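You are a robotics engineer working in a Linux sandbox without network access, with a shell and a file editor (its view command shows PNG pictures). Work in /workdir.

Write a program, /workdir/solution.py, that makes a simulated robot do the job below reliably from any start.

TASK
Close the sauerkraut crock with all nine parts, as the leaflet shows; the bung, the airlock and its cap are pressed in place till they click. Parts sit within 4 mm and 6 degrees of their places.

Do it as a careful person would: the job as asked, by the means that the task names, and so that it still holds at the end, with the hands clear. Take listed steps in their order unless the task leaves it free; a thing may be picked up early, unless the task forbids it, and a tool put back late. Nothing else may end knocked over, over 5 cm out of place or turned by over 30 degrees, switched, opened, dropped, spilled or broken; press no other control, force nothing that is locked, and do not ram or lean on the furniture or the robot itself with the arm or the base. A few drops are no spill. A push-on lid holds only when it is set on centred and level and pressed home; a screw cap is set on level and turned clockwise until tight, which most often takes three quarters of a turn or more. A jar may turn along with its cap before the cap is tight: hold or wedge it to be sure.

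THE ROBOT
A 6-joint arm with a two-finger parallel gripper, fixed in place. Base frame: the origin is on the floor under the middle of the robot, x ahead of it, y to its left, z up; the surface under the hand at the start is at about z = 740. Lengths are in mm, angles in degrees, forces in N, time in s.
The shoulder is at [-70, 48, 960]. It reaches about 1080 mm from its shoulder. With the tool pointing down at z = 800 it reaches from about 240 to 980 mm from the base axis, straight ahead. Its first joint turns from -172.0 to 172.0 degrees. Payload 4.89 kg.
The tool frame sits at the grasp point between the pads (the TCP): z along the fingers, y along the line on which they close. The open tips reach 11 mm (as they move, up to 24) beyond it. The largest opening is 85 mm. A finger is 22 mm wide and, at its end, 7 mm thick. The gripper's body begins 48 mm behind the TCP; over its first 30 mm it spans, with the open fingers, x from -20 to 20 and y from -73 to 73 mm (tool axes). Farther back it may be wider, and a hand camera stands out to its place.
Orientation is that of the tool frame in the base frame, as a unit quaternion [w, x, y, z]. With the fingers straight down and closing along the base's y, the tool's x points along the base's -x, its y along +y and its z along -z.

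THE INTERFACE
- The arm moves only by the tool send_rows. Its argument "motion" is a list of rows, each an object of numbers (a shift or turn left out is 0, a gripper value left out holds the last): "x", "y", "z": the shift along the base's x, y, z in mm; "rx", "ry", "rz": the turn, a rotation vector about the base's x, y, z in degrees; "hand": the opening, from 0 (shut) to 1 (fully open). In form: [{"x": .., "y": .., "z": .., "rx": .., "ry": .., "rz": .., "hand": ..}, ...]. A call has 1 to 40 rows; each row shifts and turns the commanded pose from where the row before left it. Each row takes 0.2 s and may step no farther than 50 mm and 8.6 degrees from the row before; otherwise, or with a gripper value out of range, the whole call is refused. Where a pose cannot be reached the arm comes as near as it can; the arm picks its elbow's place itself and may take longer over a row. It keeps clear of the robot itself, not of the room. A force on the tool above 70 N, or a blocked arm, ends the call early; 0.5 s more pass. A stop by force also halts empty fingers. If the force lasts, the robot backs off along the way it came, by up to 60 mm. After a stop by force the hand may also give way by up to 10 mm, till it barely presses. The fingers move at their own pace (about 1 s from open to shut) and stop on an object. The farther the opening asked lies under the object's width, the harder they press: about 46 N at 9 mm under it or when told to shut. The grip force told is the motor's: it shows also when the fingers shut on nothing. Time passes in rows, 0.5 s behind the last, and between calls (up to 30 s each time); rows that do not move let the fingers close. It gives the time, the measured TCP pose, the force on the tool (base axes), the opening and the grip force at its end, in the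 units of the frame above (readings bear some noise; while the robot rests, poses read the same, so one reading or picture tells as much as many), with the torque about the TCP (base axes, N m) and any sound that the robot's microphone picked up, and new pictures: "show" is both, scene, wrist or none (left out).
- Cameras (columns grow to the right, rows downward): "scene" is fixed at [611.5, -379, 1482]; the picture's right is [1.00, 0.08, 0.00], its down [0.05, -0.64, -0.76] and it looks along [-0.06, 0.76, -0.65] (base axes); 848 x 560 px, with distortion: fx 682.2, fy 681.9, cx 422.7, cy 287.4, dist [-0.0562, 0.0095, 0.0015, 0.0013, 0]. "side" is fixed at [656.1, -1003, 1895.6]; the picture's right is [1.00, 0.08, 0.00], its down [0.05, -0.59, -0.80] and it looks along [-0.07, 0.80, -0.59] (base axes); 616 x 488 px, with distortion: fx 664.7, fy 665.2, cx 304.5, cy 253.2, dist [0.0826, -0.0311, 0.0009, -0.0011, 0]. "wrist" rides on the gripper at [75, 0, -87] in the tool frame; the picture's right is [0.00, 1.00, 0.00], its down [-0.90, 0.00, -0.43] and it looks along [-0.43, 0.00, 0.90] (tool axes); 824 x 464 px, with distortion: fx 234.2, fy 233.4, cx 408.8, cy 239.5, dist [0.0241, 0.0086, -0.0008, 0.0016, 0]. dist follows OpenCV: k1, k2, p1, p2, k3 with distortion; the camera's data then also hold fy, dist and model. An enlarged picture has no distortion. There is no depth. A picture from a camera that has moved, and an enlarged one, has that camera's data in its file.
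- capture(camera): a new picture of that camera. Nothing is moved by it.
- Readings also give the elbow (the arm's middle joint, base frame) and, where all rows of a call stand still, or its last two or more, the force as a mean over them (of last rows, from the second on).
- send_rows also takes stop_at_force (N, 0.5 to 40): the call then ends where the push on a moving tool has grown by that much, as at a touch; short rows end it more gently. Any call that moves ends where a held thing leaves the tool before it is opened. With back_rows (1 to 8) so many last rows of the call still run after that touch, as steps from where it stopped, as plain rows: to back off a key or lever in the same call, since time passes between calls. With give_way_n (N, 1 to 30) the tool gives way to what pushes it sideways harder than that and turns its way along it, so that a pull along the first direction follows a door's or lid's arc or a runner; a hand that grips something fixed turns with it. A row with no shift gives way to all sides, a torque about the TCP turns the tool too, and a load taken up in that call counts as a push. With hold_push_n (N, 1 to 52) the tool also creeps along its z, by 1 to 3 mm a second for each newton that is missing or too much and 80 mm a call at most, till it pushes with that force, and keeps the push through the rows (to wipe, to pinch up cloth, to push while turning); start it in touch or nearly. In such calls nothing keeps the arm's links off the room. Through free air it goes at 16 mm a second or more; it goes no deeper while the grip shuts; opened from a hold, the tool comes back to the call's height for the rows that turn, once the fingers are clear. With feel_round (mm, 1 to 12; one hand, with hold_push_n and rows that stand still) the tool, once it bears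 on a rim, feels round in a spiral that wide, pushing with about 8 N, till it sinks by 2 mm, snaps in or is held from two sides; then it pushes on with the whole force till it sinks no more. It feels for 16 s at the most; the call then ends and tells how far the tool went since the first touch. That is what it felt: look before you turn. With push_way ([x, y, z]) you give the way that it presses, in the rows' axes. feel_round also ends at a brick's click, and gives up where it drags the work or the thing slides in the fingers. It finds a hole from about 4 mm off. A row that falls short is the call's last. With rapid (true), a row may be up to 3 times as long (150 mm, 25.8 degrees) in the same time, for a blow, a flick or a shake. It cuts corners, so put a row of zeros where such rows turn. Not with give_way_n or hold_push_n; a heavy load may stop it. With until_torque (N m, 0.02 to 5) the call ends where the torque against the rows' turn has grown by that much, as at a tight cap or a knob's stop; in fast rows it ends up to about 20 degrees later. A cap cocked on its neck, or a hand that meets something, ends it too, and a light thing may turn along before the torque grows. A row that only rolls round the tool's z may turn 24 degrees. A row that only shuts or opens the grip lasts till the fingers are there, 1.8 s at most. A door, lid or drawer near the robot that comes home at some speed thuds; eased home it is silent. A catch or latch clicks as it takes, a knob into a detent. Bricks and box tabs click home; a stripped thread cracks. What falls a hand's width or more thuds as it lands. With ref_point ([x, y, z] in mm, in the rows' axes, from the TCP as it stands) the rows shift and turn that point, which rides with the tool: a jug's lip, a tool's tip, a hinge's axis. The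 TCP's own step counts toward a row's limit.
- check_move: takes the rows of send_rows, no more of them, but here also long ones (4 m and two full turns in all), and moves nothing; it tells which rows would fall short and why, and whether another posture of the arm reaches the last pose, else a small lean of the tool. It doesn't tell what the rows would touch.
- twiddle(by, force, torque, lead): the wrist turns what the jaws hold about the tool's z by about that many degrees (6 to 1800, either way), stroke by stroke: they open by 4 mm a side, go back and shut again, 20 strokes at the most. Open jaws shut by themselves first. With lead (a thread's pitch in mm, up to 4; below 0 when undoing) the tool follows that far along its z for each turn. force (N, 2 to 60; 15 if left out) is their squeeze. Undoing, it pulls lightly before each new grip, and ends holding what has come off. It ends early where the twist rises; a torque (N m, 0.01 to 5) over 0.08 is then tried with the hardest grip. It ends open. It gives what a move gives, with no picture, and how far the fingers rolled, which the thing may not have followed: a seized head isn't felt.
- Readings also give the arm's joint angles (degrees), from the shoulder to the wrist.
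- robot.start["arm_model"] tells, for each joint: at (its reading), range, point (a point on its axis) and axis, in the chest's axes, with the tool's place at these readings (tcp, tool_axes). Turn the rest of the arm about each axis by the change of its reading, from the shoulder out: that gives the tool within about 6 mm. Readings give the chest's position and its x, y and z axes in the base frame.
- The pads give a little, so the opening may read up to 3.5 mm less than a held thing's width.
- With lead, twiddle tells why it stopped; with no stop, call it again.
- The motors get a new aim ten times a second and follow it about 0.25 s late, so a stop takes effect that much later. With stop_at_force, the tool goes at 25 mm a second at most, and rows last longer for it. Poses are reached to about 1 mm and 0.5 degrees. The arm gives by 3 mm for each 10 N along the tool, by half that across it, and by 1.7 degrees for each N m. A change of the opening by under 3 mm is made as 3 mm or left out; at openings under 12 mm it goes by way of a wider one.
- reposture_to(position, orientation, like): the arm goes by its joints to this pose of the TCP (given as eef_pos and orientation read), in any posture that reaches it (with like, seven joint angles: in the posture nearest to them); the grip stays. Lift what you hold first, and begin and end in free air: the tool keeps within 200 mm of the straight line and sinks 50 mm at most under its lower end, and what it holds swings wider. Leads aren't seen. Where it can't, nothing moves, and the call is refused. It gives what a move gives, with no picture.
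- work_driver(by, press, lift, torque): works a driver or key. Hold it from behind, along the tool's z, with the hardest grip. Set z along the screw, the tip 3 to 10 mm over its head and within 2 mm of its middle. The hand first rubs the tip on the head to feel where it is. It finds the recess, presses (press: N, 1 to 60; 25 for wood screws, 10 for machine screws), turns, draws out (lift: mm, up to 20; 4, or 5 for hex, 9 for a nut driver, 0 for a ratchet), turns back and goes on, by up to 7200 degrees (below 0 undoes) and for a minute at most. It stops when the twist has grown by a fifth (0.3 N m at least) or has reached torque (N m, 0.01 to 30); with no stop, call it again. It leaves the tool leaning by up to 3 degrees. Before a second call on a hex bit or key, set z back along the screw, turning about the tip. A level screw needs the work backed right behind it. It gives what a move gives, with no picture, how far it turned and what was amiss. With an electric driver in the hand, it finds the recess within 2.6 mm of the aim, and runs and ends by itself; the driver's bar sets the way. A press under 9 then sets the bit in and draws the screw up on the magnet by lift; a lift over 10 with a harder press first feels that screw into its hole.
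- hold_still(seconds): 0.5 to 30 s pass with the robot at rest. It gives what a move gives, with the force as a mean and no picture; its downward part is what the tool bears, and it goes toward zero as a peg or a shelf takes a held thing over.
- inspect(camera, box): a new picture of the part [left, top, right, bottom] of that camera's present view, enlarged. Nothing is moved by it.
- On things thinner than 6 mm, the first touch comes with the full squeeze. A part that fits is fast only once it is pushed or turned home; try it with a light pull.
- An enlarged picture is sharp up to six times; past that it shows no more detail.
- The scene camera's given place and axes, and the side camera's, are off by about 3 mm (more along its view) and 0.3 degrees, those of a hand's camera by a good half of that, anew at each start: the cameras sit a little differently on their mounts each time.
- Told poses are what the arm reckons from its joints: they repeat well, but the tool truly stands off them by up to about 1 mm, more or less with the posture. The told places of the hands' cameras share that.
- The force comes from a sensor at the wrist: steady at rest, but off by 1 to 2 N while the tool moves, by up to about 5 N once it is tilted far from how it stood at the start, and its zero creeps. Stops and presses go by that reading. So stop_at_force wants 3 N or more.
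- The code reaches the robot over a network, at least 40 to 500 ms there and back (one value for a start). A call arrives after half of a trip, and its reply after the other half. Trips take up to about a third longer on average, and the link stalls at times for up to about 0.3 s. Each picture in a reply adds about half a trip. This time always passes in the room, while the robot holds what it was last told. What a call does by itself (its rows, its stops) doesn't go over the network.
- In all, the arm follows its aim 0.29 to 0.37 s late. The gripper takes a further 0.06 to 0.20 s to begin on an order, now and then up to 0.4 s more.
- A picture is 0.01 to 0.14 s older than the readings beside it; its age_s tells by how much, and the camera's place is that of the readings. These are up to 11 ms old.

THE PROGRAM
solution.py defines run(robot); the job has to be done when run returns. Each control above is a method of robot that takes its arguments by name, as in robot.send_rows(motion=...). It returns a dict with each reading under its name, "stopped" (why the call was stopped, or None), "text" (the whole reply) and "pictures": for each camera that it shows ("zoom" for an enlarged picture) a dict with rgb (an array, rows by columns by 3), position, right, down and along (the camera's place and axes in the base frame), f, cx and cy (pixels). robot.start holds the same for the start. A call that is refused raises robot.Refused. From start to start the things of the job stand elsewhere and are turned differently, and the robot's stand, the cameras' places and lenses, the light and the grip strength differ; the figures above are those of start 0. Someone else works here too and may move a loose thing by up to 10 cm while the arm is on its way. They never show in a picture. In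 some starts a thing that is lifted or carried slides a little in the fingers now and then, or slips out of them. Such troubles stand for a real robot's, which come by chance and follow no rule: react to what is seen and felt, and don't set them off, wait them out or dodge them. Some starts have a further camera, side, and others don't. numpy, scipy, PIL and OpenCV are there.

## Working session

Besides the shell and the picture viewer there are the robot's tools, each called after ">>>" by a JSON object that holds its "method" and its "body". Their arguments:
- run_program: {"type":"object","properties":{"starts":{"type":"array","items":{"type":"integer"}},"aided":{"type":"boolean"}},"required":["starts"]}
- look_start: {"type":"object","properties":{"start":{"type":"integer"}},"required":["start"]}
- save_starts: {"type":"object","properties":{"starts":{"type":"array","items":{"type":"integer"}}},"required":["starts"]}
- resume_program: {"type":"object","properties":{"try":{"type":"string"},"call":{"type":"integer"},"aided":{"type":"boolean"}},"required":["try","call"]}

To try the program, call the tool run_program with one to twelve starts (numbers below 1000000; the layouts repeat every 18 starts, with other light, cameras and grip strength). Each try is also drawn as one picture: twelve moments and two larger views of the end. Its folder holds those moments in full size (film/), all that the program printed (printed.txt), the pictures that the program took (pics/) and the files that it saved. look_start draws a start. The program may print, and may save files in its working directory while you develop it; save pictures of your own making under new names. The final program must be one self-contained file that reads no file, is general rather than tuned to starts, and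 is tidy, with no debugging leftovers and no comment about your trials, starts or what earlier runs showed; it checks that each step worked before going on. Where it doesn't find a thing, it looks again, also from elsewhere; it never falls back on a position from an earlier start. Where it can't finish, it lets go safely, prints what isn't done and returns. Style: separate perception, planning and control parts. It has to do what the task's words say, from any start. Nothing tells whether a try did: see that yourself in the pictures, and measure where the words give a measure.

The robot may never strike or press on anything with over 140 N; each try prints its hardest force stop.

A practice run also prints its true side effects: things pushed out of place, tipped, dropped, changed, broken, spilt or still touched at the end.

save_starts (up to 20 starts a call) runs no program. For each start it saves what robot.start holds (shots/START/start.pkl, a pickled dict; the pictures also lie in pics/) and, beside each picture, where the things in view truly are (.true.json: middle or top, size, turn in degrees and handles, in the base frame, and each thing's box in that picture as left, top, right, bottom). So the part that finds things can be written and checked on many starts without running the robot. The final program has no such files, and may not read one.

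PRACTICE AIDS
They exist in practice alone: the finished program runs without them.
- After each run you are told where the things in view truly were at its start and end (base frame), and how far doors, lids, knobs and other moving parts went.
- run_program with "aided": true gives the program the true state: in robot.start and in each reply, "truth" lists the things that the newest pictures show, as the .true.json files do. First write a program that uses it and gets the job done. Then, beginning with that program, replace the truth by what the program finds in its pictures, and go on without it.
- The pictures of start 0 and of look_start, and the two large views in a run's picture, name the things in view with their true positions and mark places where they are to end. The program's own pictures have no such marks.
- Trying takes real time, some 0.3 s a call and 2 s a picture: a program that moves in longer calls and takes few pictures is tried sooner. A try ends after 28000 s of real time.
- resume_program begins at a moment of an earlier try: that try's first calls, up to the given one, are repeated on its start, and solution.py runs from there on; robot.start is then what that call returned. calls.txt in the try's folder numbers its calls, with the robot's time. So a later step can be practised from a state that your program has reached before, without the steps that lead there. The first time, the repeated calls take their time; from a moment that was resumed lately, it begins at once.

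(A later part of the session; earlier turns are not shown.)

```bash
cd /workdir && cat src/40_find.py src/45_eyes.py src/65_lookout.py
```

```text
# ======================================================================================
# Perception: finding things by their colours
# ======================================================================================

@dataclass
class Look:
    """How a thing looks from above: its colour, and the ring or disc that has it at a height over the ground."""
    hue: tuple
    saturation: tuple
    value: tuple
    radii: tuple = (0, 0)
    height: float = 0.0
    heart: tuple = None     # the middle of that patch in the thing's frame, where it isn't the thing's middle


SURE, CERTAIN = 0.36, 0.7    # the least score of a fit that is believed, and of one that ends a search
ANY_HUE = (-100, 400)
LOOKS = {
    "crock": Look((8, 26), (0.28, 2), (0.2, 0.95), (65, 79), 100),
    "lid": Look((8, 26), (0.4, 2), (0.15, 0.88), (0, 76), 16),
    "plate": Look(ANY_HUE, (-1, 0.18), (0.65, 2), (0, 60), 6),
    "seal": Look((8, 27), (0.5, 2), (0.55, 2), (66, 73), 8),
    "weight": Look((190, 245), (0.1, 2), (0.12, 2), (0, 25), 16),
    "holder": Look((38, 65), (0.12, 0.6), (0.7, 2), (6, 16), 12),
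    "cap": Look((-15, 13), (0.25, 2), (0.35, 2), (0, 21), 8),
    "bung": Look(ANY_HUE, (-1, 0.3), (-1, 0.5), (0, 15), 14),
    "airlock": Look(ANY_HUE, (-1, 0.19), (0.55, 2), (0, 19), 20, (0, 0, 44)),
    "float": Look((42, 68), (0.3, 2), (0.4, 2), (0, 11), 16),
    "cloth": Look((38, 68), (0.35, 2), (0.12, 2)),
    "glare": Look(ANY_HUE, (-1, 0.2), (0.93, 2)),
    "mat": Look((75, 175), (0.12, 2), (0.12, 2)),
    "paper": Look(ANY_HUE, (-1, 0.24), (0.45, 2)),
}


def likeness(view, kind):
    """For each pixel, from 0 to 1, how well it has that kind's colour."""
    look = LOOKS[kind]
    result = 1.0
    for channel, (low, high), soft in zip(view.hsv, (look.hue, look.saturation, look.value), (4, 0.08, 0.1)):
        result = result * np.clip(np.minimum(channel - low, high - channel) / soft + 0.5, 0, 1)
    return result


def colour_share(views, body, kind, others):
    """How much of what the views show of a body has that kind's colour."""
    found = []
    normals = body.shape.skin[1] @ body.pose.R.T
    for view in views:
        facing = np.sum(normals * unit(view.pose.p - body.points), axis=1) > 0.3
        points = (body.points + 0.3 * normals)[facing]
        columns, rows = view.project(points[view.shows(points, [body, *others])])[0].astype(int).T
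        found.append(likeness(view, kind)[rows, columns])
    return float(np.concatenate(found).sum() / max(sum(map(len, found)), 5))


class Chart:
    """A grid of points in space, onto which pictures are laid."""

    def __init__(self, pose, low, high, step):
        self.pose, self.low, self.step = pose, np.array(low, float), step
        xs, ys = (np.arange(a, b + step / 2, step) for a, b in zip(low, high))
        self.points = pose.apply(np.stack([*np.meshgrid(xs, ys), np.zeros((len(ys), len(xs)))], axis=-1))

    def drape(self, bodies):
        """Lift the points of a level chart onto the tops of the bodies."""
        for body in bodies:
            cells = np.round((self.pose.local(body.points)[:, 1::-1] - self.low[::-1]) / self.step).astype(int)
            inside = np.all((cells >= 0) & (cells < self.points.shape[:2]), axis=1)
            tops = np.zeros(self.points.shape[:2], np.float32)
            np.maximum.at(tops, tuple(cells[inside].T), body.points[inside, 2])
            self.points[..., 2] = np.maximum(self.points[..., 2], ndimage.grey_closing(tops, int(15 / self.step)))
        return self

    def sample(self, view, values):
        pixels = view.project(self.points)[0].astype(np.float32)
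        return cv2.remap(values.astype(np.float32), pixels[..., 0], pixels[..., 1], cv2.INTER_LINEAR)

    def seen(self, view, others):
        """1 where the view shows the chart's points, else 0."""
        some = self.points[2::4, 2::4]
        mask = view.shows(some.reshape(-1, 3), others).reshape(some.shape[:2]).astype(np.float32)
        return cv2.resize(mask, self.points.shape[1::-1], interpolation=cv2.INTER_NEAREST)

    def ring(self, inner, outer):
        reach = np.arange(-int(outer / self.step), int(outer / self.step) + 1) * self.step
        radius = np.hypot(*np.meshgrid(reach, reach))
        kernel = ((radius >= inner) & (radius <= outer)).astype(np.float32)
        return kernel / kernel.sum()


def work_area(mat, step):
    return Chart(mat.pose, (-720, -450), (720, 330), step)


def find_mat(view):
    """The work board, with its y pointing away from the robot, or None."""
    green = likeness(view, "mat")
    best_share, best_pose = 0.4, None
    for yaw in np.arange(0, 360, 2.0):
        chart = Chart(Pose(turn(Z, yaw), (0, 0, TABLE_HEIGHT + MAT_HEIGHT)), (-900, 250), (900, 1200), 8)
        share = cv2.blur(chart.sample(view, green), (int(MAT_LENGTH / 8), int(MAT_WIDTH / 8)),
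                         borderType=cv2.BORDER_CONSTANT)
        peak = np.unravel_index(share.argmax(), share.shape)
        if share[peak] > best_share:
            best_share, best_pose = share[peak], Pose(chart.pose.R, chart.points[peak] - MAT_HEIGHT * Z)
    if best_pose is None:
        return None
    return fit_body([view], Body(SHAPES["mat"], best_pose), (15, 15, 0), 0, 2, ((30, 6, 30), (10, 2.5, 20))).body


def find_leaflet(views, mat):
    """The leaflet, which leans back from the mat's far edge, or None."""
    chart = Chart(mat.pose @ Pose(turn(X, 90 - LEAFLET_LEAN), (0, MAT_WIDTH / 2 + 10, 0)), (-700, 20), (700, 280), 5)
    paper = sum(chart.sample(view, likeness(view, "paper")).sum(axis=0) for view in views)
    seen = sum(chart.seen(view, ()).sum(axis=0) for view in views)
    share = ndimage.uniform_filter1d(paper / np.maximum(seen, 20), int(LEAFLET_WIDTH / chart.step), mode="constant")
    if share.max() < 0.3:
        return None
    return Body(SHAPES["leaflet"], Pose(mat.pose.R, chart.pose.apply((-700 + chart.step * share.argmax(), 0, 0))))


def find_cloth(views, world):
    """Cloth that has the float's colour, or None."""
    chart = work_area(world.fixed["mat"], 3)
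    chart.points[..., 2] += 15
    seen = [chart.seen(view, world.hiders()) for view in views]
    share = sum(chart.sample(view, likeness(view, "cloth")) * mask for view, mask in zip(views, seen))
    footprint = cv2.GaussianBlur(share / np.maximum(sum(seen), 1), (0, 0), 2) > 0.33
    footprint = ndimage.binary_opening(ndimage.binary_fill_holes(footprint), chart.ring(0, 21) > 0)
    if not footprint.any():
        return None
    return Body(Shape([Heap(footprint, chart.low, chart.step, 100)], round_about_z=False), chart.pose)


def spots(views, kind, world, others, grounds):
    """Places that look like that kind of thing, the likeliest first."""
    look = LOOKS[kind]
    chart = work_area(world.fixed["mat"], 3).drape(grounds)
    chart.points[..., 2] += look.height
    inner, outer = look.radii
    own = chart.ring(inner, outer)
    around = chart.ring(outer + 9, outer + 24) if inner < 20 else chart.ring(0, inner - 25)
    total, weight = 0.0, 0.4 * len(views) ** 0.5
    for view in views:
        seen = chart.seen(view, others)
        if look.hue != ANY_HUE:
            seen = seen * (1 - chart.sample(view, likeness(view, "glare")))
        colour = chart.sample(view, likeness(view, kind)) * seen
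        total = total + cv2.filter2D(colour, -1, own) - 1.2 * cv2.filter2D(colour, -1, around)
        weight = weight + cv2.filter2D(seen, -1, own)
    response = total / weight
    found, least = [], max(0.04, 0.2 * response.max())
    while len(found) < 10 and response.max() > least:
        peak = np.unravel_index(response.argmax(), response.shape)
        found.append(chart.points[peak])
        response[np.linalg.norm(chart.points - chart.points[peak], axis=2) < 1.5 * SHAPES[kind].radius] = 0
    return found


def attitudes(kind):
    """The ways in which that kind of thing may come to rest."""
    if kind == "weight":
        return [turn(Z, yaw) for yaw in range(0, 360, 20)]
    found = [np.eye(3)]
    if kind in ("cap", "bung", "float"):
        found.append(turn(X, 180))
    if kind == "cap":
        found += [turn(heading(way), 22) for way in range(0, 360, 60)]
    if kind in ("airlock", "float", "bung"):
        found += [turn(heading(way), 75 if kind == "bung" else 90) for way in range(0, 360, 24)]
    return found


def heart(kind):
    return np.array(LOOKS[kind].heart or SHAPES[kind].middle, float)


def recognise(views, kind, point, others, stages):
    """Fit a thing whose heart lies near a point, whichever way it is turned."""
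    shape = SHAPES["bowl" if kind == "crock" else kind]
    spin = 0 if shape.is_round else 10
    reach = float(np.clip(shape.radius / 3.5, 9, 20))
    tries = [fit_body(views, Body(shape, Pose(axes, point - axes @ heart(kind))), reach / 2, 8, spin,
                      ((reach, reach / 6, 24), (reach / 2, reach / 9, 8)), others) for axes in attitudes(kind)]
    tries.sort(key=lambda fit: -fit.score)
    best = max((fit_body(views, fit.body, 3, 5, spin / 2, stages, others) for fit in tries[:4]),
               key=lambda fit: fit.score)
    if kind == "crock":
        handles = max((fit_body(views, Body(SHAPES["handles"], best.body.pose @ Pose(turn(Z, yaw))), 0.5, 0.2, 5,
                                COARSE, [best.body, *others]) for yaw in range(0, 180, 10)), key=lambda fit: fit.score)
        yaw = bearing(best.body.pose.R.T @ handles.body.pose.R[:, 0])
        best.body = Body(SHAPES["crock"], best.body.pose @ Pose(turn(Z, yaw)))
    return best


def is_credible(fit, views, kind, others):
    """Whether a fit is good, or fair and of the right colour, and doesn't lie where something else does."""
    points, normals = fit.body.shape.skin
    inner = fit.body.pose.apply(points - 3 * normals)
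    if fit.score < SURE or any(np.mean(other.distance(inner, 0) < -1) > 0.15 for other in others):
        return False
    return fit.score > 0.56 or colour_share(views, fit.body, kind, others) > (0.05 if kind == "crock" else 0.15)


def find(views, kind, world, others, grounds):
    """The best fit of that kind of thing on the table or on one of the `grounds`, or None."""
    best, best_merit = None, 0.0
    for point in spots(views, kind, world, others, grounds):
        point = point + min(0, SHAPES[kind].middle[2] + 4 - LOOKS[kind].height) * Z
        fit = recognise(views, kind, point, others, ROUGH)
        lowest = fit.body.points[:, 2].min()
        hovering = max(TABLE_HEIGHT - 4 - lowest, lowest - max(point[2], TABLE_HEIGHT + MAT_HEIGHT + 5), 0)
        merit = fit.score * (1 if len(fit.scores) > 1 else 0.7) - hovering / 40
        if merit > best_merit and is_credible(fit, views, kind, others):
            best, best_merit = fit, merit
            if merit > CERTAIN:
                break
    return best
# ======================================================================================
# Perception: taking pictures
# ======================================================================================

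class Eyes:
    """Takes enlarged pictures, and knows how the cameras sit on their mounts."""

    def __init__(self, robot, arm, kinematics):
        self.robot, self.arm, self.kinematics = robot, arm, kinematics
        self.whole = {camera: View(camera, robot.start["pictures"][camera]) for camera in ("scene", "wrist")}
        self.wrist_in_tool = arm.tool.inverse() @ self.whole["wrist"].told
        self.mounts = {"scene": Pose(), "wrist": Pose()}
        self.is_calibrated = False

    def picture(self, camera, points=None, slack=0.3):
        """A picture that is just wide enough to show the points, or all that the camera sees."""
        whole = self.whole[camera]
        size = np.array(whole.rgb.shape[1::-1])
        low, high = np.zeros(2), size
        if points is not None:
            if camera == "wrist":
                whole.pose = self.arm.tool @ self.wrist_in_tool
            pixels = whole.project(points)[0]
            low, high = np.clip(pixels.min(axis=0) - 3, 0, size - 24), np.clip(pixels.max(axis=0) + 3, 24, size)
            spare = np.maximum(size / 7 - (high - low), 0) / 2
            low, high = np.maximum(low - spare, 0), np.minimum(high + spare, size)
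        reply = self.robot.inspect(camera=camera, box=[int(round(value)) for value in (*low, *high)])
        self.arm.listen(reply)
        blockers = self.kinematics.bodies(self.arm.tool, self.arm.opening)[:1 if camera == "wrist" else None]
        return View(camera, reply["pictures"]["zoom"], self.mounts[camera], blockers, slack)

    def close_up(self, camera, bodies, margin, slack=0.3):
        points = np.vstack([body.points[::3] for body in bodies])
        return self.picture(camera, np.vstack([points + margin * way for way in (X, -X, Y, -Y)]), slack)

    def correct(self, camera, change, views):
        """Move a camera on its mount by a change in the base frame of the first view, for these and later views."""
        self.mounts[camera] = views[0].told.inverse() @ change @ views[0].pose
        for view in views:
            view.pose = view.told @ self.mounts[camera]

    def calibrate_wrist(self, earlier):
        """Find how the wrist camera sits on the hand, from where it sees the open fingers."""
        pads = Body(Shape(pad_boxes(self.arm.opening), round_about_z=False), self.arm.tool)
        view = self.close_up("wrist", [pads], 4, slack=0.01)
        view.blockers = []
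        fit = fit_body([view], pads, 2.0, 0, 0, ((5, 0.6, 40), (1.5, 0.25, 12)))
        self.is_calibrated = fit.score > 0.42
        if self.is_calibrated:
            self.correct("wrist", pads.pose @ fit.body.pose.inverse(),
                         [view] + [other for other in earlier if other.camera == "wrist"])

    def calibrate_scene(self, views, bodies):
        """Find how the scene camera sits on its mount, from where it sees things that the wrist camera measured."""
        group = Body(Group(bodies), Pose())
        slacks = [view.slack for view in views]
        for view in views:
            view.slack = 0.4
        fit = fit_body(views, group, 6, 0.25, 0.25, ((20, 2, 150),) + ROUGH, axes=views[0].pose.R)
        for view, slack in zip(views, slacks):
            view.slack = slack
        self.correct("scene", fit.body.pose.inverse(), views)
# ======================================================================================
# Skills: looking from the right places
# ======================================================================================

CLOSE = COARSE[1:] + FINE


class CrockMoved(Trouble):
    """The crock isn't seen where it was."""


class Lookout:
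    """Moves the hand camera about, and keeps the world's picture up to date."""

    def __init__(self, world, eyes, planner, mover):
        self.world, self.eyes, self.planner, self.mover, self.arm = world, eyes, planner, mover, mover.arm

    def overviews(self):
        """Pictures of the whole work area, from four places over the mat."""
        mat, views = self.world.fixed["mat"].pose, []
        stops = sorted((-330, -110, 110, 330), reverse=bool(mat.local(self.arm.tool.p)[0] > 0))
        for i, along in enumerate(stops):
            self.mover.go(self.planner.viewpoint(mat.apply((along, -55, 0)), 480, self.arm.tool,
                                                 lambda tool: 9 * (1 - abs(tool.R[:, 1] @ mat.R[:, 0]))), 290)
            if not self.eyes.is_calibrated:
                self.eyes.calibrate_wrist(views)
            for near, far in ((-310, -60), (-60, 200)):
                views.append(self.eyes.picture("wrist", mat.apply([(along, near, 0), (along, far, 0)]), 0.8))
            along = stops[i - 2] * 1.15
            views.append(self.eyes.picture("scene", mat.apply(
                [(along + a, b, 0) for a in (-140, 140) for b in (-300, 190)]), 1.5))
        return views

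    def survey(self):
        """Find the mat, the leaflet and the loose things."""
        world = self.world
        mat = find_mat(self.eyes.picture("scene")) or find_mat(self.eyes.picture("wrist"))
        if mat is None:
            raise Trouble("the work board isn't in sight")
        world.fixed["mat"] = mat
        views = self.overviews()
        self.identify(views)

    def identify(self, views):
        """Large and plain things come first: they set the scene camera, and aren't then taken for the others."""
        world = self.world
        wrist, scene = ([view for view in views if view.camera == camera] for camera in ("wrist", "scene"))
        world.fixed["mat"] = fit_body(wrist, world.fixed["mat"], (6, 6, 0), 0, 1, ((14, 3, 30),) + ROUGH).body
        leaflet = find_leaflet(views, world.fixed["mat"])
        if leaflet is not None:
            world.fixed["leaflet"] = leaflet
        for name in ("crock", "lid", "plate", "seal", "cap", "bung"):
            self.spot(name, wrist)
        if len(world.loose) > 2:
            self.eyes.calibrate_scene(scene, list(world.loose.values()))
        for name in ("crock", "lid", "plate", "seal", "weight 1", "weight 2", "cap", "bung", "airlock"):
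            self.spot(name, views)
        cloth = find_cloth(views, self.world)
        if cloth is not None:
            self.world.fixed["cloth"] = cloth
        for name in ("holder", "float"):
            self.spot(name, views)

    def spot(self, name, views):
        """Find a thing anywhere in the views; tell whether it was found."""
        world = self.world
        moving = [name] + (world.seated if name == "crock" else [])
        grounds = [world.loose[other] for other in ("crock", *world.seated) if name in world.handled]
        fit = find(views, kind_of(name), world, world.hiders(*moving), [world.fixed["mat"]] + grounds)
        if fit is None:
            return False
        self._update(name, fit.body)
        return True

    def _update(self, name, body):
        if name == "crock" and name in self.world.loose:
            old = self.world.loose[name].pose
            pose = body.pose if old.R[:, 0] @ body.pose.R[:, 0] > 0 else body.pose @ Pose(turn(Z, 180))
            self.world.shift_crock(pose @ old.inverse())
        else:
            self.world.loose[name] = body

    def search(self, name):
        """Look for a thing around the place where it was, and then everywhere."""
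        last = self.world.loose.get(name)
        if last is not None:
            place = np.r_[last.middle[:2], self.world.ground(last.middle) + 20]
            self.mover.go(self.planner.viewpoint(place, 400, self.arm.tool), 130)
            around = place + [(x, y, 0) for x in (-150, 150) for y in (-150, 150)]
            if self.spot(name, [self.eyes.picture("wrist", around, 0.6), self.eyes.picture("scene", around, 1.2)]):
                return
        views = self.overviews()
        if not self.spot(name, views) and not (self.world.fixed.pop("cloth", None) and self.spot(name, views)):
            raise Trouble("it isn't in sight")

    def study(self, name):
        """Take a close look at a loose thing, and give the views that show it."""
        body, hiders = self.world.loose[name], self.world.hiders(name)

        def taste(tool):
            return 12 * abs(abs(tool.R @ SIGHT @ body.pose.axis) - 0.65) if 50 < body.tilt < 130 else 0.0

        distance = max(200, 2.6 * body.shape.radius) + (130 if self.world.held else 0)
        self.mover.go(self.planner.viewpoint(body.middle, distance, self.arm.tool, taste, hiders))
        views = [self.eyes.close_up("wrist", [body], 16), self.eyes.close_up("scene", [body], 16, 1.2)]
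        kind, hiders = kind_of(name), self.world.hiders(name, "cloth")
        fit = recognise(views, kind, body.pose.apply(heart(kind)), hiders, CLOSE)
        if not is_credible(fit, views, kind, [] if name == "crock" else hiders):
            raise Trouble("it isn't where it was")
        self._update(name, fit.body)
        return views

    def find_and_study(self, name, is_lost=False):
        if name in self.world.loose and not is_lost:
            try:
                return self.study(name)
            except Trouble as trouble:
                print(f"{name}: {trouble}; looking again")
        self.search(name)
        return self.study(name)

    def study_crock(self):
        """Measure the crock from two sides, and set the scene camera by it."""
        views = self.find_and_study("crock")
        crock, first = self.world.loose["crock"], views[0].pose.p
        self.mover.go(self.planner.viewpoint(crock.middle + 30 * Z, 390 if self.world.held else 260, self.arm.tool,
                                             lambda tool: -length(tool.apply(CAMERA_PLACE) - first) / 60))
        views.append(self.eyes.close_up("wrist", [crock], 8))
        fit = fit_body(views, crock, 2, 2, 2, FINE, self.world.hiders("crock"))
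        self._update("crock", fit.body)
        if views[1] in fit.shifts:
            self.eyes.correct("scene", Pose(p=-fit.shifts[views[1]]), views[1:2])

    def confirm(self, name, views):
        """A last look at a part under the hand; gives how far it lies from where it was thought to."""
        body = self.world.loose[name]
        view = self.eyes.close_up("wrist", [body], 8, 0.1)
        fit = fit_body([*views, view], body, 2, 3, 0 if body.shape.is_round else 2, FINE, self.world.hiders(name))
        if fit.scores.get(view, 0) < min(SURE, 0.6 * fit.score):
            raise Trouble("it has been moved")
        self.world.loose[name] = fit.body
        return fit.body.pose @ body.pose.inverse()

    def see_at_seat(self, name):
        """Measure a part that is over or in its seat, and its support in the same pictures."""
        world, support = self.world, SEATS[kind_of(name)].support
        part, base = world.loose[name], world.loose[support]
        mouth = Body(SHAPES["cap"], base.pose @ along_axis(base.shape.height - 16))
        shown = [part, mouth if support in ("lid", "bung") else base]
        views = [self.eyes.close_up("wrist", shown, 7, 0.05), self.eyes.close_up("scene", shown, 9, 0.6)]
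        fit = fit_body(views, base, (2, 2, 0.8), 0.7, 0 if base.shape.is_round else 0.5, CLOSE, world.hiders(support))
        if fit.score < SURE:
            raise CrockMoved("the crock isn't where it was")
        world.shift_crock(Pose(p=fit.body.middle - base.middle))
        world.loose[support] = fit.body
        if views[1] in fit.shifts:
            self.eyes.correct("scene", Pose(p=-fit.shifts[views[1]]), views[1:])
        views[1].slack = 0.25

        shape = part.shape
        if world.held == "bung":
            part = Body(Squashed(shape, min(1.0, (self.arm.opening + 0.5) / shape.size[1])), part.pose)
        spin = 0 if shape.is_round else 2
        fit = fit_body(views, part, 2.5, 4, spin, CLOSE, world.hiders(name))
        if fit.score < 1.25 * SURE:
            wide = fit_body(views, part, 6, 10, 3 * spin, ((18, 3, 60),) + COARSE + FINE, world.hiders(name))
            fit = max(fit, wide, key=lambda one: one.score)
        if not world.held and fit.score >= SURE:
            # Pictures tell little about a small tilt: take the part as lying flat where that fits as well.
            flat = fit.body.pose.turned(swing(fit.body.pose.axis, world.loose[support].pose.axis), fit.body.middle)
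            flat = fit_body(views, fit.body.at(flat), 1.5, 0.3, spin, FINE, world.hiders(name))
            fit = flat if flat.score > 0.94 * fit.score else fit
        if fit.score < SURE:
            return False
        world.loose[name] = Body(shape, fit.body.pose)
        return True
```

```bash
cd /workdir && cat src/50_plan.py src/60_control.py
```

```text
# ======================================================================================
# Planning
# ======================================================================================

CARRY_ROOM = 18.0
LEVEL_APPROACH = 190.0      # the last stretch of a path is never lower than its goal
PICK_HOVER, PLACE_HOVER = 60.0, 26.0
SIGHT = turn(Y, -15) @ Z


def between(start, goal, share):
    return Pose(twist(np.r_[0, 0, 0, np.radians(rotvec(goal.R @ start.R.T)) * share]).R @ start.R,
                start.p + share * (goal.p - start.p))


def cheapest(options, extra_cost):
    """The best (cost, item) of options, given as (least cost, item); extra_cost is asked as seldom as possible."""
    best = (math.inf, None)
    for cost, item in sorted(options, key=lambda option: option[0]):
        if cost >= best[0]:
            break
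        total = cost + extra_cost(item)
        if total < best[0]:
            best = (total, item)
    return best


@dataclass
class Handle:
    """A place to take a part by, in the part's frame; the fingers close along y, turned by `spin` about z."""
    width: float
    floors: tuple           # heights that the finger tips may reach down to, the best first
    top: float
    centre: tuple = (0, 0)
    spins: tuple = (0,)
    cost: float = 0.0


HANDLES = {
    "crock": [Handle(17, (87,), 104, (0, 72), (0, 180))],
    "plate": [Handle(16, (12, 17), 34)],
    "weight": [Handle(12, (20, 23), 34, (0, 32.3), (0, 180)), Handle(35, (20, 23), 34, (0, 32.3), (90, 270), 0.6)],
    "seal": [Handle(8.5, (5.2,), 11, (0, 69.4), (0, 180))],
    "lid": [Handle(44, (19.5,), 37)],
    "bung": [Handle(30, (14, 13, 9, 5), 24)],
    "airlock": [Handle(36, (32, 40, 24), 68)],
    "float": [Handle(21, (22, 18, 14, 11), 34)],
    "cap": [Handle(43, (2.5, 4.5, 1.5), 12)],
}
PRESS_OPENINGS = {"bung": 8.0, "airlock": 24.0, "cap": 14.0}
RESTING_TILTS = {"bung": (0, 75), "airlock": (90,), "float": (0, 90)}


@dataclass
class Grip:
    pose: Pose              # of the tool, in the part's frame
    width: float
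    cost: float
    leeway: float = 0.3     # how much of the wanted room may be missing


@functools.lru_cache(maxsize=None)
def grips(kind):
    """All ways to hold that kind of part, with the fingers pitched about the line on which they close."""
    found = []
    for handle in HANDLES[kind]:
        for spin, (rank, floor), pitch, sink in itertools.product(
                handle.spins, enumerate(handle.floors), (0, 12, -12, 24, -24, 35, -35, 45, -45, 55, -55, -70, -85),
                (5, 1)):
            sine, cosine = abs(math.sin(math.radians(pitch))), math.cos(math.radians(pitch))
            height = floor + sink * cosine + PAD_HALF_WIDTH * sine
            edge = (PAD_HALF_WIDTH - 1) / max(sine, 0.3)
            contact = min(handle.top - height, edge) + min(sink / cosine, edge)
            if contact < 4.5 or (sink < 5 and abs(pitch) < 30):
                continue
            axes = turn(Z, spin) @ turn(Y, pitch) @ FINGERS_DOWN
            pose = Pose(axes, np.r_[handle.centre, height] - (tip_reach(handle.width) - sink) * axes[:, 2])
            found.append(Grip(pose, handle.width, handle.cost + 0.3 * rank + 12 / contact + abs(pitch) / 60))
    return found


def release_height(name, grip):
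    """How high over its seat a part is let go: the float goes deeper into the airlock than the fingers can follow."""
    if name != "float":
        return 0.0
    lowest = min(grip.pose.apply(pad.hull())[:, 2].min() for pad in pad_boxes(grip.width))
    return SEATS["float"].entry - lowest + 2.0


@dataclass
class Station:
    """A tool pose at which a part is taken or let go, how the hand gets there, and how wide it is open."""
    tool: Pose
    way: np.ndarray         # from the station back to free air
    opening: float

    def above(self, distance):
        return self.tool.shifted(self.way * distance)


def spun(pose, shape):
    """The poses that look the same as this one; the first has its y level."""
    if not shape.is_round:
        return [pose]
    side = unit(np.cross(Z, pose.axis) + 1e-3 * Y)
    axes = np.column_stack([np.cross(side, pose.axis), side, pose.axis])
    axes = Rotation.from_matrix(axes).as_matrix()
    return [Pose(axes @ turn(Z, spin), pose.p) for spin in range(0, 360, 15)]


class Planner:
    """Chooses tool poses and paths that are within reach and clear of things."""

    def __init__(self, world, kinematics, scene_eye):
        self.world, self.kinematics, self.scene_eye = world, kinematics, scene_eye

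    def room(self, tool, opening, obstacles, held=None, enough=25.0):
        """The least spare distance from the arm, and from what it holds, to the obstacles."""
        points, need = self.kinematics.points(tool, opening)
        if held is not None:
            points = np.vstack([points, tool.apply(held.points)])
            need = np.r_[need, np.zeros(len(points) - len(need))]
        return min([enough] + [float(np.min(body.distance(points, need + enough) - need)) for body in obstacles])

    def route(self, start, goal, opening, obstacles, held=None):
        """The lowest clear path between two tool poses. `held` is a body in the tool's frame."""
        angles = [self.kinematics.wrist_angles(pose) for pose in (start, goal)]
        ends = [(pose.p, self.room(pose, opening, obstacles, held)) for pose in (start, goal)]

        def is_clear(pose):
            need = min(CARRY_ROOM, *(room - 2 + 0.12 * length(pose.p - end) for end, room in ends))
            return self.kinematics.reaches(pose, 0.3) and self.room(pose, opening, obstacles, held) >= need

        count = int(max(length(goal.p - start.p) / 35, np.abs(angles[1] - angles[0]).max() / 6)) + 1
        shares = np.linspace(0, 1, count + 1)
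        for height in np.arange(min(start.p[2], goal.p[2]), TABLE_HEIGHT + 480, 25):
            for ramp in (1e-6, 0.2):
                path = []
                for share in shares[1:-1] if ramp > 0.1 else shares:
                    position = start.p + share * (goal.p - start.p)
                    wanted = max(height, goal.p[2] - max(0, length((goal.p - position)[:2]) - LEVEL_APPROACH))
                    position[2] += max(0, wanted - position[2]) * min(1, max(min(share, 1 - share), 1e-6) / ramp)
                    path.append(self.kinematics.pose_within_reach(position, angles[0] + share * (angles[1] - angles[0])))
                path = [start, *path, goal]
                path = [between(a, b, share) for a, b in zip(path, path[1:])
                        for share in np.linspace(0, 1, int(length(b.p - a.p) / 40) + 2)[1:]]
                if all(is_clear(pose) for pose in path):
                    return path
        raise Trouble("no clear way for the arm")

    def viewpoint(self, target, distance, now, taste=lambda tool: 0.0, hiders=()):
        """A tool pose from which the wrist camera has a free view of a point."""
        joints = self.kinematics.joints(now)
        options = []
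        for lean, way in [(0, 0), *itertools.product((15, 30, 45, 60), range(0, 360, 30))]:
            for spin in range(0, 360, 15):
                axes = turn(heading(way), lean) @ turn(Z, spin) @ FINGERS_DOWN
                tool = Pose(axes, target - axes @ (distance * SIGHT + CAMERA_PLACE))
                if self.kinematics.reaches(tool):
                    travel = np.abs(self.kinematics.joints(tool) - joints).max()
                    options.append((lean / 30 + travel / 200 + taste(tool), tool))

        def extra_cost(tool):
            if self.room(tool, FULL_OPENING, self.world.bodies()) < CARRY_ROOM:
                return math.inf
            return 3.0 * any(body.hides(tool.apply(CAMERA_PLACE), target[None])[0] for body in hiders)

        tool = cheapest(options, extra_cost)[1]
        if tool is None:
            raise Trouble("no place to look from")
        return tool

    def _options(self, tools, ways, hover, near, most_lean):
        """The stations within reach, each with what its lean and the turn of the wrist cost."""
        roll = self.kinematics.joints(near)[5]
        options = []
        for tool, way in zip(tools, ways):
            lean = angle_between(tool.axis, -Z)
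            if lean < most_lean and all(self.kinematics.reaches(tool.shifted(way * up)) for up in (0, hover)):
                joints = self.kinematics.joints(tool)
                cost = (lean / 40) ** 2 + abs(joints[5] - roll) / 500 + (abs(joints[4] - 90) / 70) ** 2
                options.append((cost, Station(tool, way, 0.0)))
        return options

    def _crowding(self, station, grip, gaps, hover, close, others):
        """Give a station the widest gap for its fingers that there is room for, and tell what is left to fear.

        The hand may come right up to the `close` bodies, and should stay well off the others.
        """
        if self.room(station.tool, grip.width, close[1:], enough=1) < -grip.leeway:
            return math.inf
        best = math.inf
        for rank, gap in enumerate(gaps):
            opening = min(grip.width + gap, FULL_OPENING)
            if best > 0.6 * rank and self.room(station.tool, opening, close, enough=1) >= -grip.leeway:
                room = min(self.room(station.above(up), opening, others, enough=9) for up in (0, 20, hover))
                cost = 0.6 * rank + 2.5 * (1 - room / 9) ** 2 if room > 0 else math.inf
                if cost < best:
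                    best, station.opening = cost, opening
        return best

    def pick(self, name, grip, near, body=None):
        """The best station for taking a part with a grip, as (cost, station)."""
        body = body or self.world.loose[name]
        tools = [pose @ grip.pose for pose in spun(body.pose, body.shape)]
        ways = [body.pose.axis if body.tilt < 40 else unit(Z - tool.R[2, 1] * tool.R[:, 1]) for tool in tools]
        under = ["table", "mat"] + (["crock", *self.world.seated] if self.world.is_on_crock(name) else [])
        close = [body] + [{**self.world.fixed, **self.world.loose}[other] for other in under if other != name]
        others = self.world.bodies(name, *under)
        return cheapest(self._options(tools, ways, PICK_HOVER, near, 62),
                        lambda station: self._crowding(station, grip, (18, 9), PICK_HOVER, close, others))

    def place(self, name, grip, near):
        """The best station for putting a part home that is held with a grip, as (cost, station)."""
        shape = SHAPES[kind_of(name)]
        seats = [pose for seat in self.world.seats(name) for pose in spun(seat, shape)]
        hover = SEATS[kind_of(name)].entry + PLACE_HOVER
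        raised = release_height(name, grip)
        options = self._options([seat @ along_axis(raised) @ grip.pose for seat in seats],
                                [seat.axis for seat in seats], hover + 45, near, 92)
        assembly = [self.world.loose[other] for other in ("crock", *self.world.seated)]
        others = self.world.bodies(name, "crock", *self.world.seated)

        def extra_cost(station):
            part = Body(shape, station.tool @ grip.pose.inverse())
            cost = self._crowding(station, grip, (9,), hover, [part] + assembly, others)
            if cost < math.inf:
                tool = station.above(hover - raised)
                marks = np.vstack([part.points[::7] + station.way * (hover - raised), part.points[::7]])
                hidden = [body.hides(self.scene_eye, marks) for body in self.kinematics.bodies(tool, grip.width)]
                cost += 2.0 * np.any(hidden, axis=0).mean()
            return cost

        return cheapest(options, extra_cost)

    def free_spot(self, name):
        """The point of the mat that is farthest from other things, and within easy reach."""
        points = self.world.fixed["mat"].pose.apply(
            [(x, y, MAT_HEIGHT) for x in range(-320, 321, 20) for y in range(-60, 41, 20)])
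        room = np.min([body.distance(points + 10 * Z, 200) for body in self.world.hiders(name)], axis=0)
        return points[np.argmax(np.minimum(room, 160) - 0.2 * np.linalg.norm(points - self.kinematics.base, axis=1))]

    def rest(self, name, grip, near):
        """The best station for setting a held part down on the mat, the right way up if it can be."""
        kind, spot = kind_of(name), self.free_spot(name)
        options = []
        for yaw, pitch in itertools.product(range(0, 360, 30), range(-60, 61, 5)):
            tool = Pose(turn(Z, yaw) @ turn(Y, pitch) @ FINGERS_DOWN)
            part = Body(SHAPES[kind], tool @ grip.pose.inverse())
            tool = tool.shifted(spot - np.r_[part.middle[:2], part.points[:, 2].min()])
            askew = min(abs(part.tilt - tilt) / 6 + 3 * rank for rank, tilt in enumerate(RESTING_TILTS.get(kind, (0,))))
            options += [(cost + askew, station) for cost, station in self._options([tool], [Z], PICK_HOVER, near, 62)]

        def extra_cost(station):
            close = [Body(SHAPES[kind], station.tool @ grip.pose.inverse()), self.world.fixed["mat"]]
            return self._crowding(station, grip, (12,), PICK_HOVER, close, self.world.hiders(name))

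        return cheapest(options, extra_cost)

    def transfer(self, name, near, goal):
        """The grip and the station for taking a part, such that `goal` (place or rest) finds a station for it."""
        stations = {}

        def extra_cost(grip):
            cost, stations[id(grip)] = self.pick(name, grip, near)
            return cost + goal(name, grip, stations[id(grip)].tool)[0] if cost < math.inf else cost

        grip = cheapest([(grip.cost, grip) for grip in grips(kind_of(name))], extra_cost)[1]
        return grip, stations.get(id(grip))

    def press(self, name, near):
        """The station at which the finger tips lie on top of a part, square to its seat."""
        part, axis, opening = self.world.loose[name], self.world.seats(name)[0].axis, PRESS_OPENINGS[name]
        tip = part.pose.apply(part.shape.height * Z) + tip_reach(opening) * axis
        tools = [Pose(swing(Z, axis) @ turn(Z, spin) @ FINGERS_DOWN, tip) for spin in range(0, 360, 15)]
        obstacles = self.world.bodies(name, "crock", *self.world.seated)
        station = cheapest(self._options(tools, [axis] * len(tools), PICK_HOVER, near, 30),
                           lambda option: 25 - self.room(option.tool, FULL_OPENING, obstacles))[1]
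        if station is None:
            raise Trouble("it can't be reached from above")
        station.opening = opening
        return station


# ======================================================================================
# Control
# ======================================================================================

STILL = {"x": 0.0}
GIVE = 0.35                 # mm for each newton, a little less than the arm truly gives


class Arm:
    """Sends moves to the robot and keeps its latest readings."""

    def __init__(self, robot):
        self.robot = robot
        self.snaps = 0
        self._note(robot.start)

    def listen(self, reply):
        self.snaps += any(sound in str(reply.get("heard")) for sound in ("snap", "click"))

    def _note(self, reply):
        w, x, y, z = reply["orientation"]
        self.tool = Pose(Rotation.from_quat([x, y, z, w]).as_matrix(), reply["eef_pos"])
        self.opening = reply["grip_width"]
        self.squeeze = reply["finger_force"]
        self.force = np.array(reply.get("mean force", reply["ft_force"]))
        self.stopped = reply["stopped"] or next((key for key in reply if key.startswith("out of reach")), None)
        self.listen(reply)

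    def _send(self, rows, **options):
        for first in range(0, len(rows), 40):
            try:
                self._note(self.robot.send_rows(motion=rows[first:first + 40], **options))
            except self.robot.Refused as refusal:
                self.stopped = str(refusal)
            if self.stopped:
                return False
        return True

    def _rows(self, poses, pace):
        rows, last = [], self.tool
        for pose in poses:
            shift, spin = pose.p - last.p, rotvec(pose.R @ last.R.T)
            count = math.ceil(max(length(shift) / pace, length(spin) / min(8.0, pace / 3), 1e-6))
            rows += [dict(zip(("x", "y", "z", "rx", "ry", "rz"), (np.r_[shift, spin] / count).tolist()))] * count
            last = pose
        return rows

    def move(self, poses, pace=45.0, rest=3):
        """Move through free air, by `pace` mm a row at most."""
        if not self._send(self._rows(poses, pace) + [STILL] * rest):
            raise Trouble(self.stopped)

    def nudge(self, shift):
        return self._send(self._rows([self.tool.shifted(shift)], 4) + [STILL] * 2)

    def settle_at(self, pose, tolerance=0.45):
        """Make small moves till the joints' friction no longer keeps the tool off a pose."""
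        for _ in range(3):
            if length(pose.p - self.tool.p) > tolerance:
                self.nudge(0.75 * (pose.p - self.tool.p))

    def feel(self, pose, force, pace):
        """Move toward a pose, but stop at a touch; tell whether the way was free."""
        if self._send(self._rows([pose], pace), stop_at_force=force):
            return True
        if "as much as was asked" not in self.stopped:
            raise Trouble(self.stopped)
        return False

    def press(self, way, force, travel, unloaded):
        """Push step by step, giving way to the sides, till a snap, a force or a travel; then ease off.

        `unloaded` is the reading of the force in free air.
        """
        start, snaps = self.tool.p, self.snaps
        for _ in range(40):
            push = (unloaded - self.force) @ way
            if self.snaps > snaps or push > force - 1 or (self.tool.p - start) @ way > travel:
                break
            sideways = self.force - unloaded + push * way
            if not self.nudge(np.clip(GIVE * (force - push), 1, 2.5) * way + GIVE / 3 * sideways):
                break
        self.ease_off(way, unloaded)

    def feel_round(self, way, unloaded):
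        """Let a held part that bears on a rim find its opening."""
        self._send([STILL] * 5, hold_push_n=10, push_way=way.tolist(), feel_round=3)
        self.ease_off(way, unloaded)

    def ease_off(self, way, unloaded):
        """Take the load off the arm, so that it doesn't spring on when the fingers let go."""
        for _ in range(5):
            load = self.force - unloaded
            if length(load) > 3:
                self.nudge(GIVE / 3 * (load + 2 * (load @ way) * way))

    def set_opening(self, opening, rest=1):
        self._send([{"hand": float(np.clip(opening / FULL_OPENING, 0, 1))}] + [STILL] * rest)


class Mover:
    """Takes the hand, with what it holds, to a pose by a clear path."""

    def __init__(self, arm, world, planner):
        self.arm, self.world, self.planner = arm, world, planner
        self.way_out = None     # where to back off to from a tight place

    def back_off(self):
        if self.way_out is not None:
            offset = self.way_out - self.arm.tool.p
            self.arm.move([self.arm.tool.shifted(unit(offset) * min(length(offset), 18))], 6, rest=0)
            self.arm.move([Pose(self.arm.tool.R, self.way_out)], 20, rest=2)
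            self.way_out = None
            self.world.carry(self.arm.tool)

    def go(self, tool, headroom=45.0):
        """Paths keep over `headroom`, since something may have been put in the way."""
        self.back_off()
        world = self.world
        carried = world.held and Body(SHAPES[kind_of(world.held)], world.grip.pose.inverse())
        unknown = Body(Shape([box((-750, -450, 0), (750, 400, headroom))]), world.fixed["mat"].pose)
        path = self.planner.route(self.arm.tool, tool, self.arm.opening, world.bodies(world.held) + [unknown], carried)
        try:
            self.arm.move(path)
        finally:
            world.carry(self.arm.tool)
```

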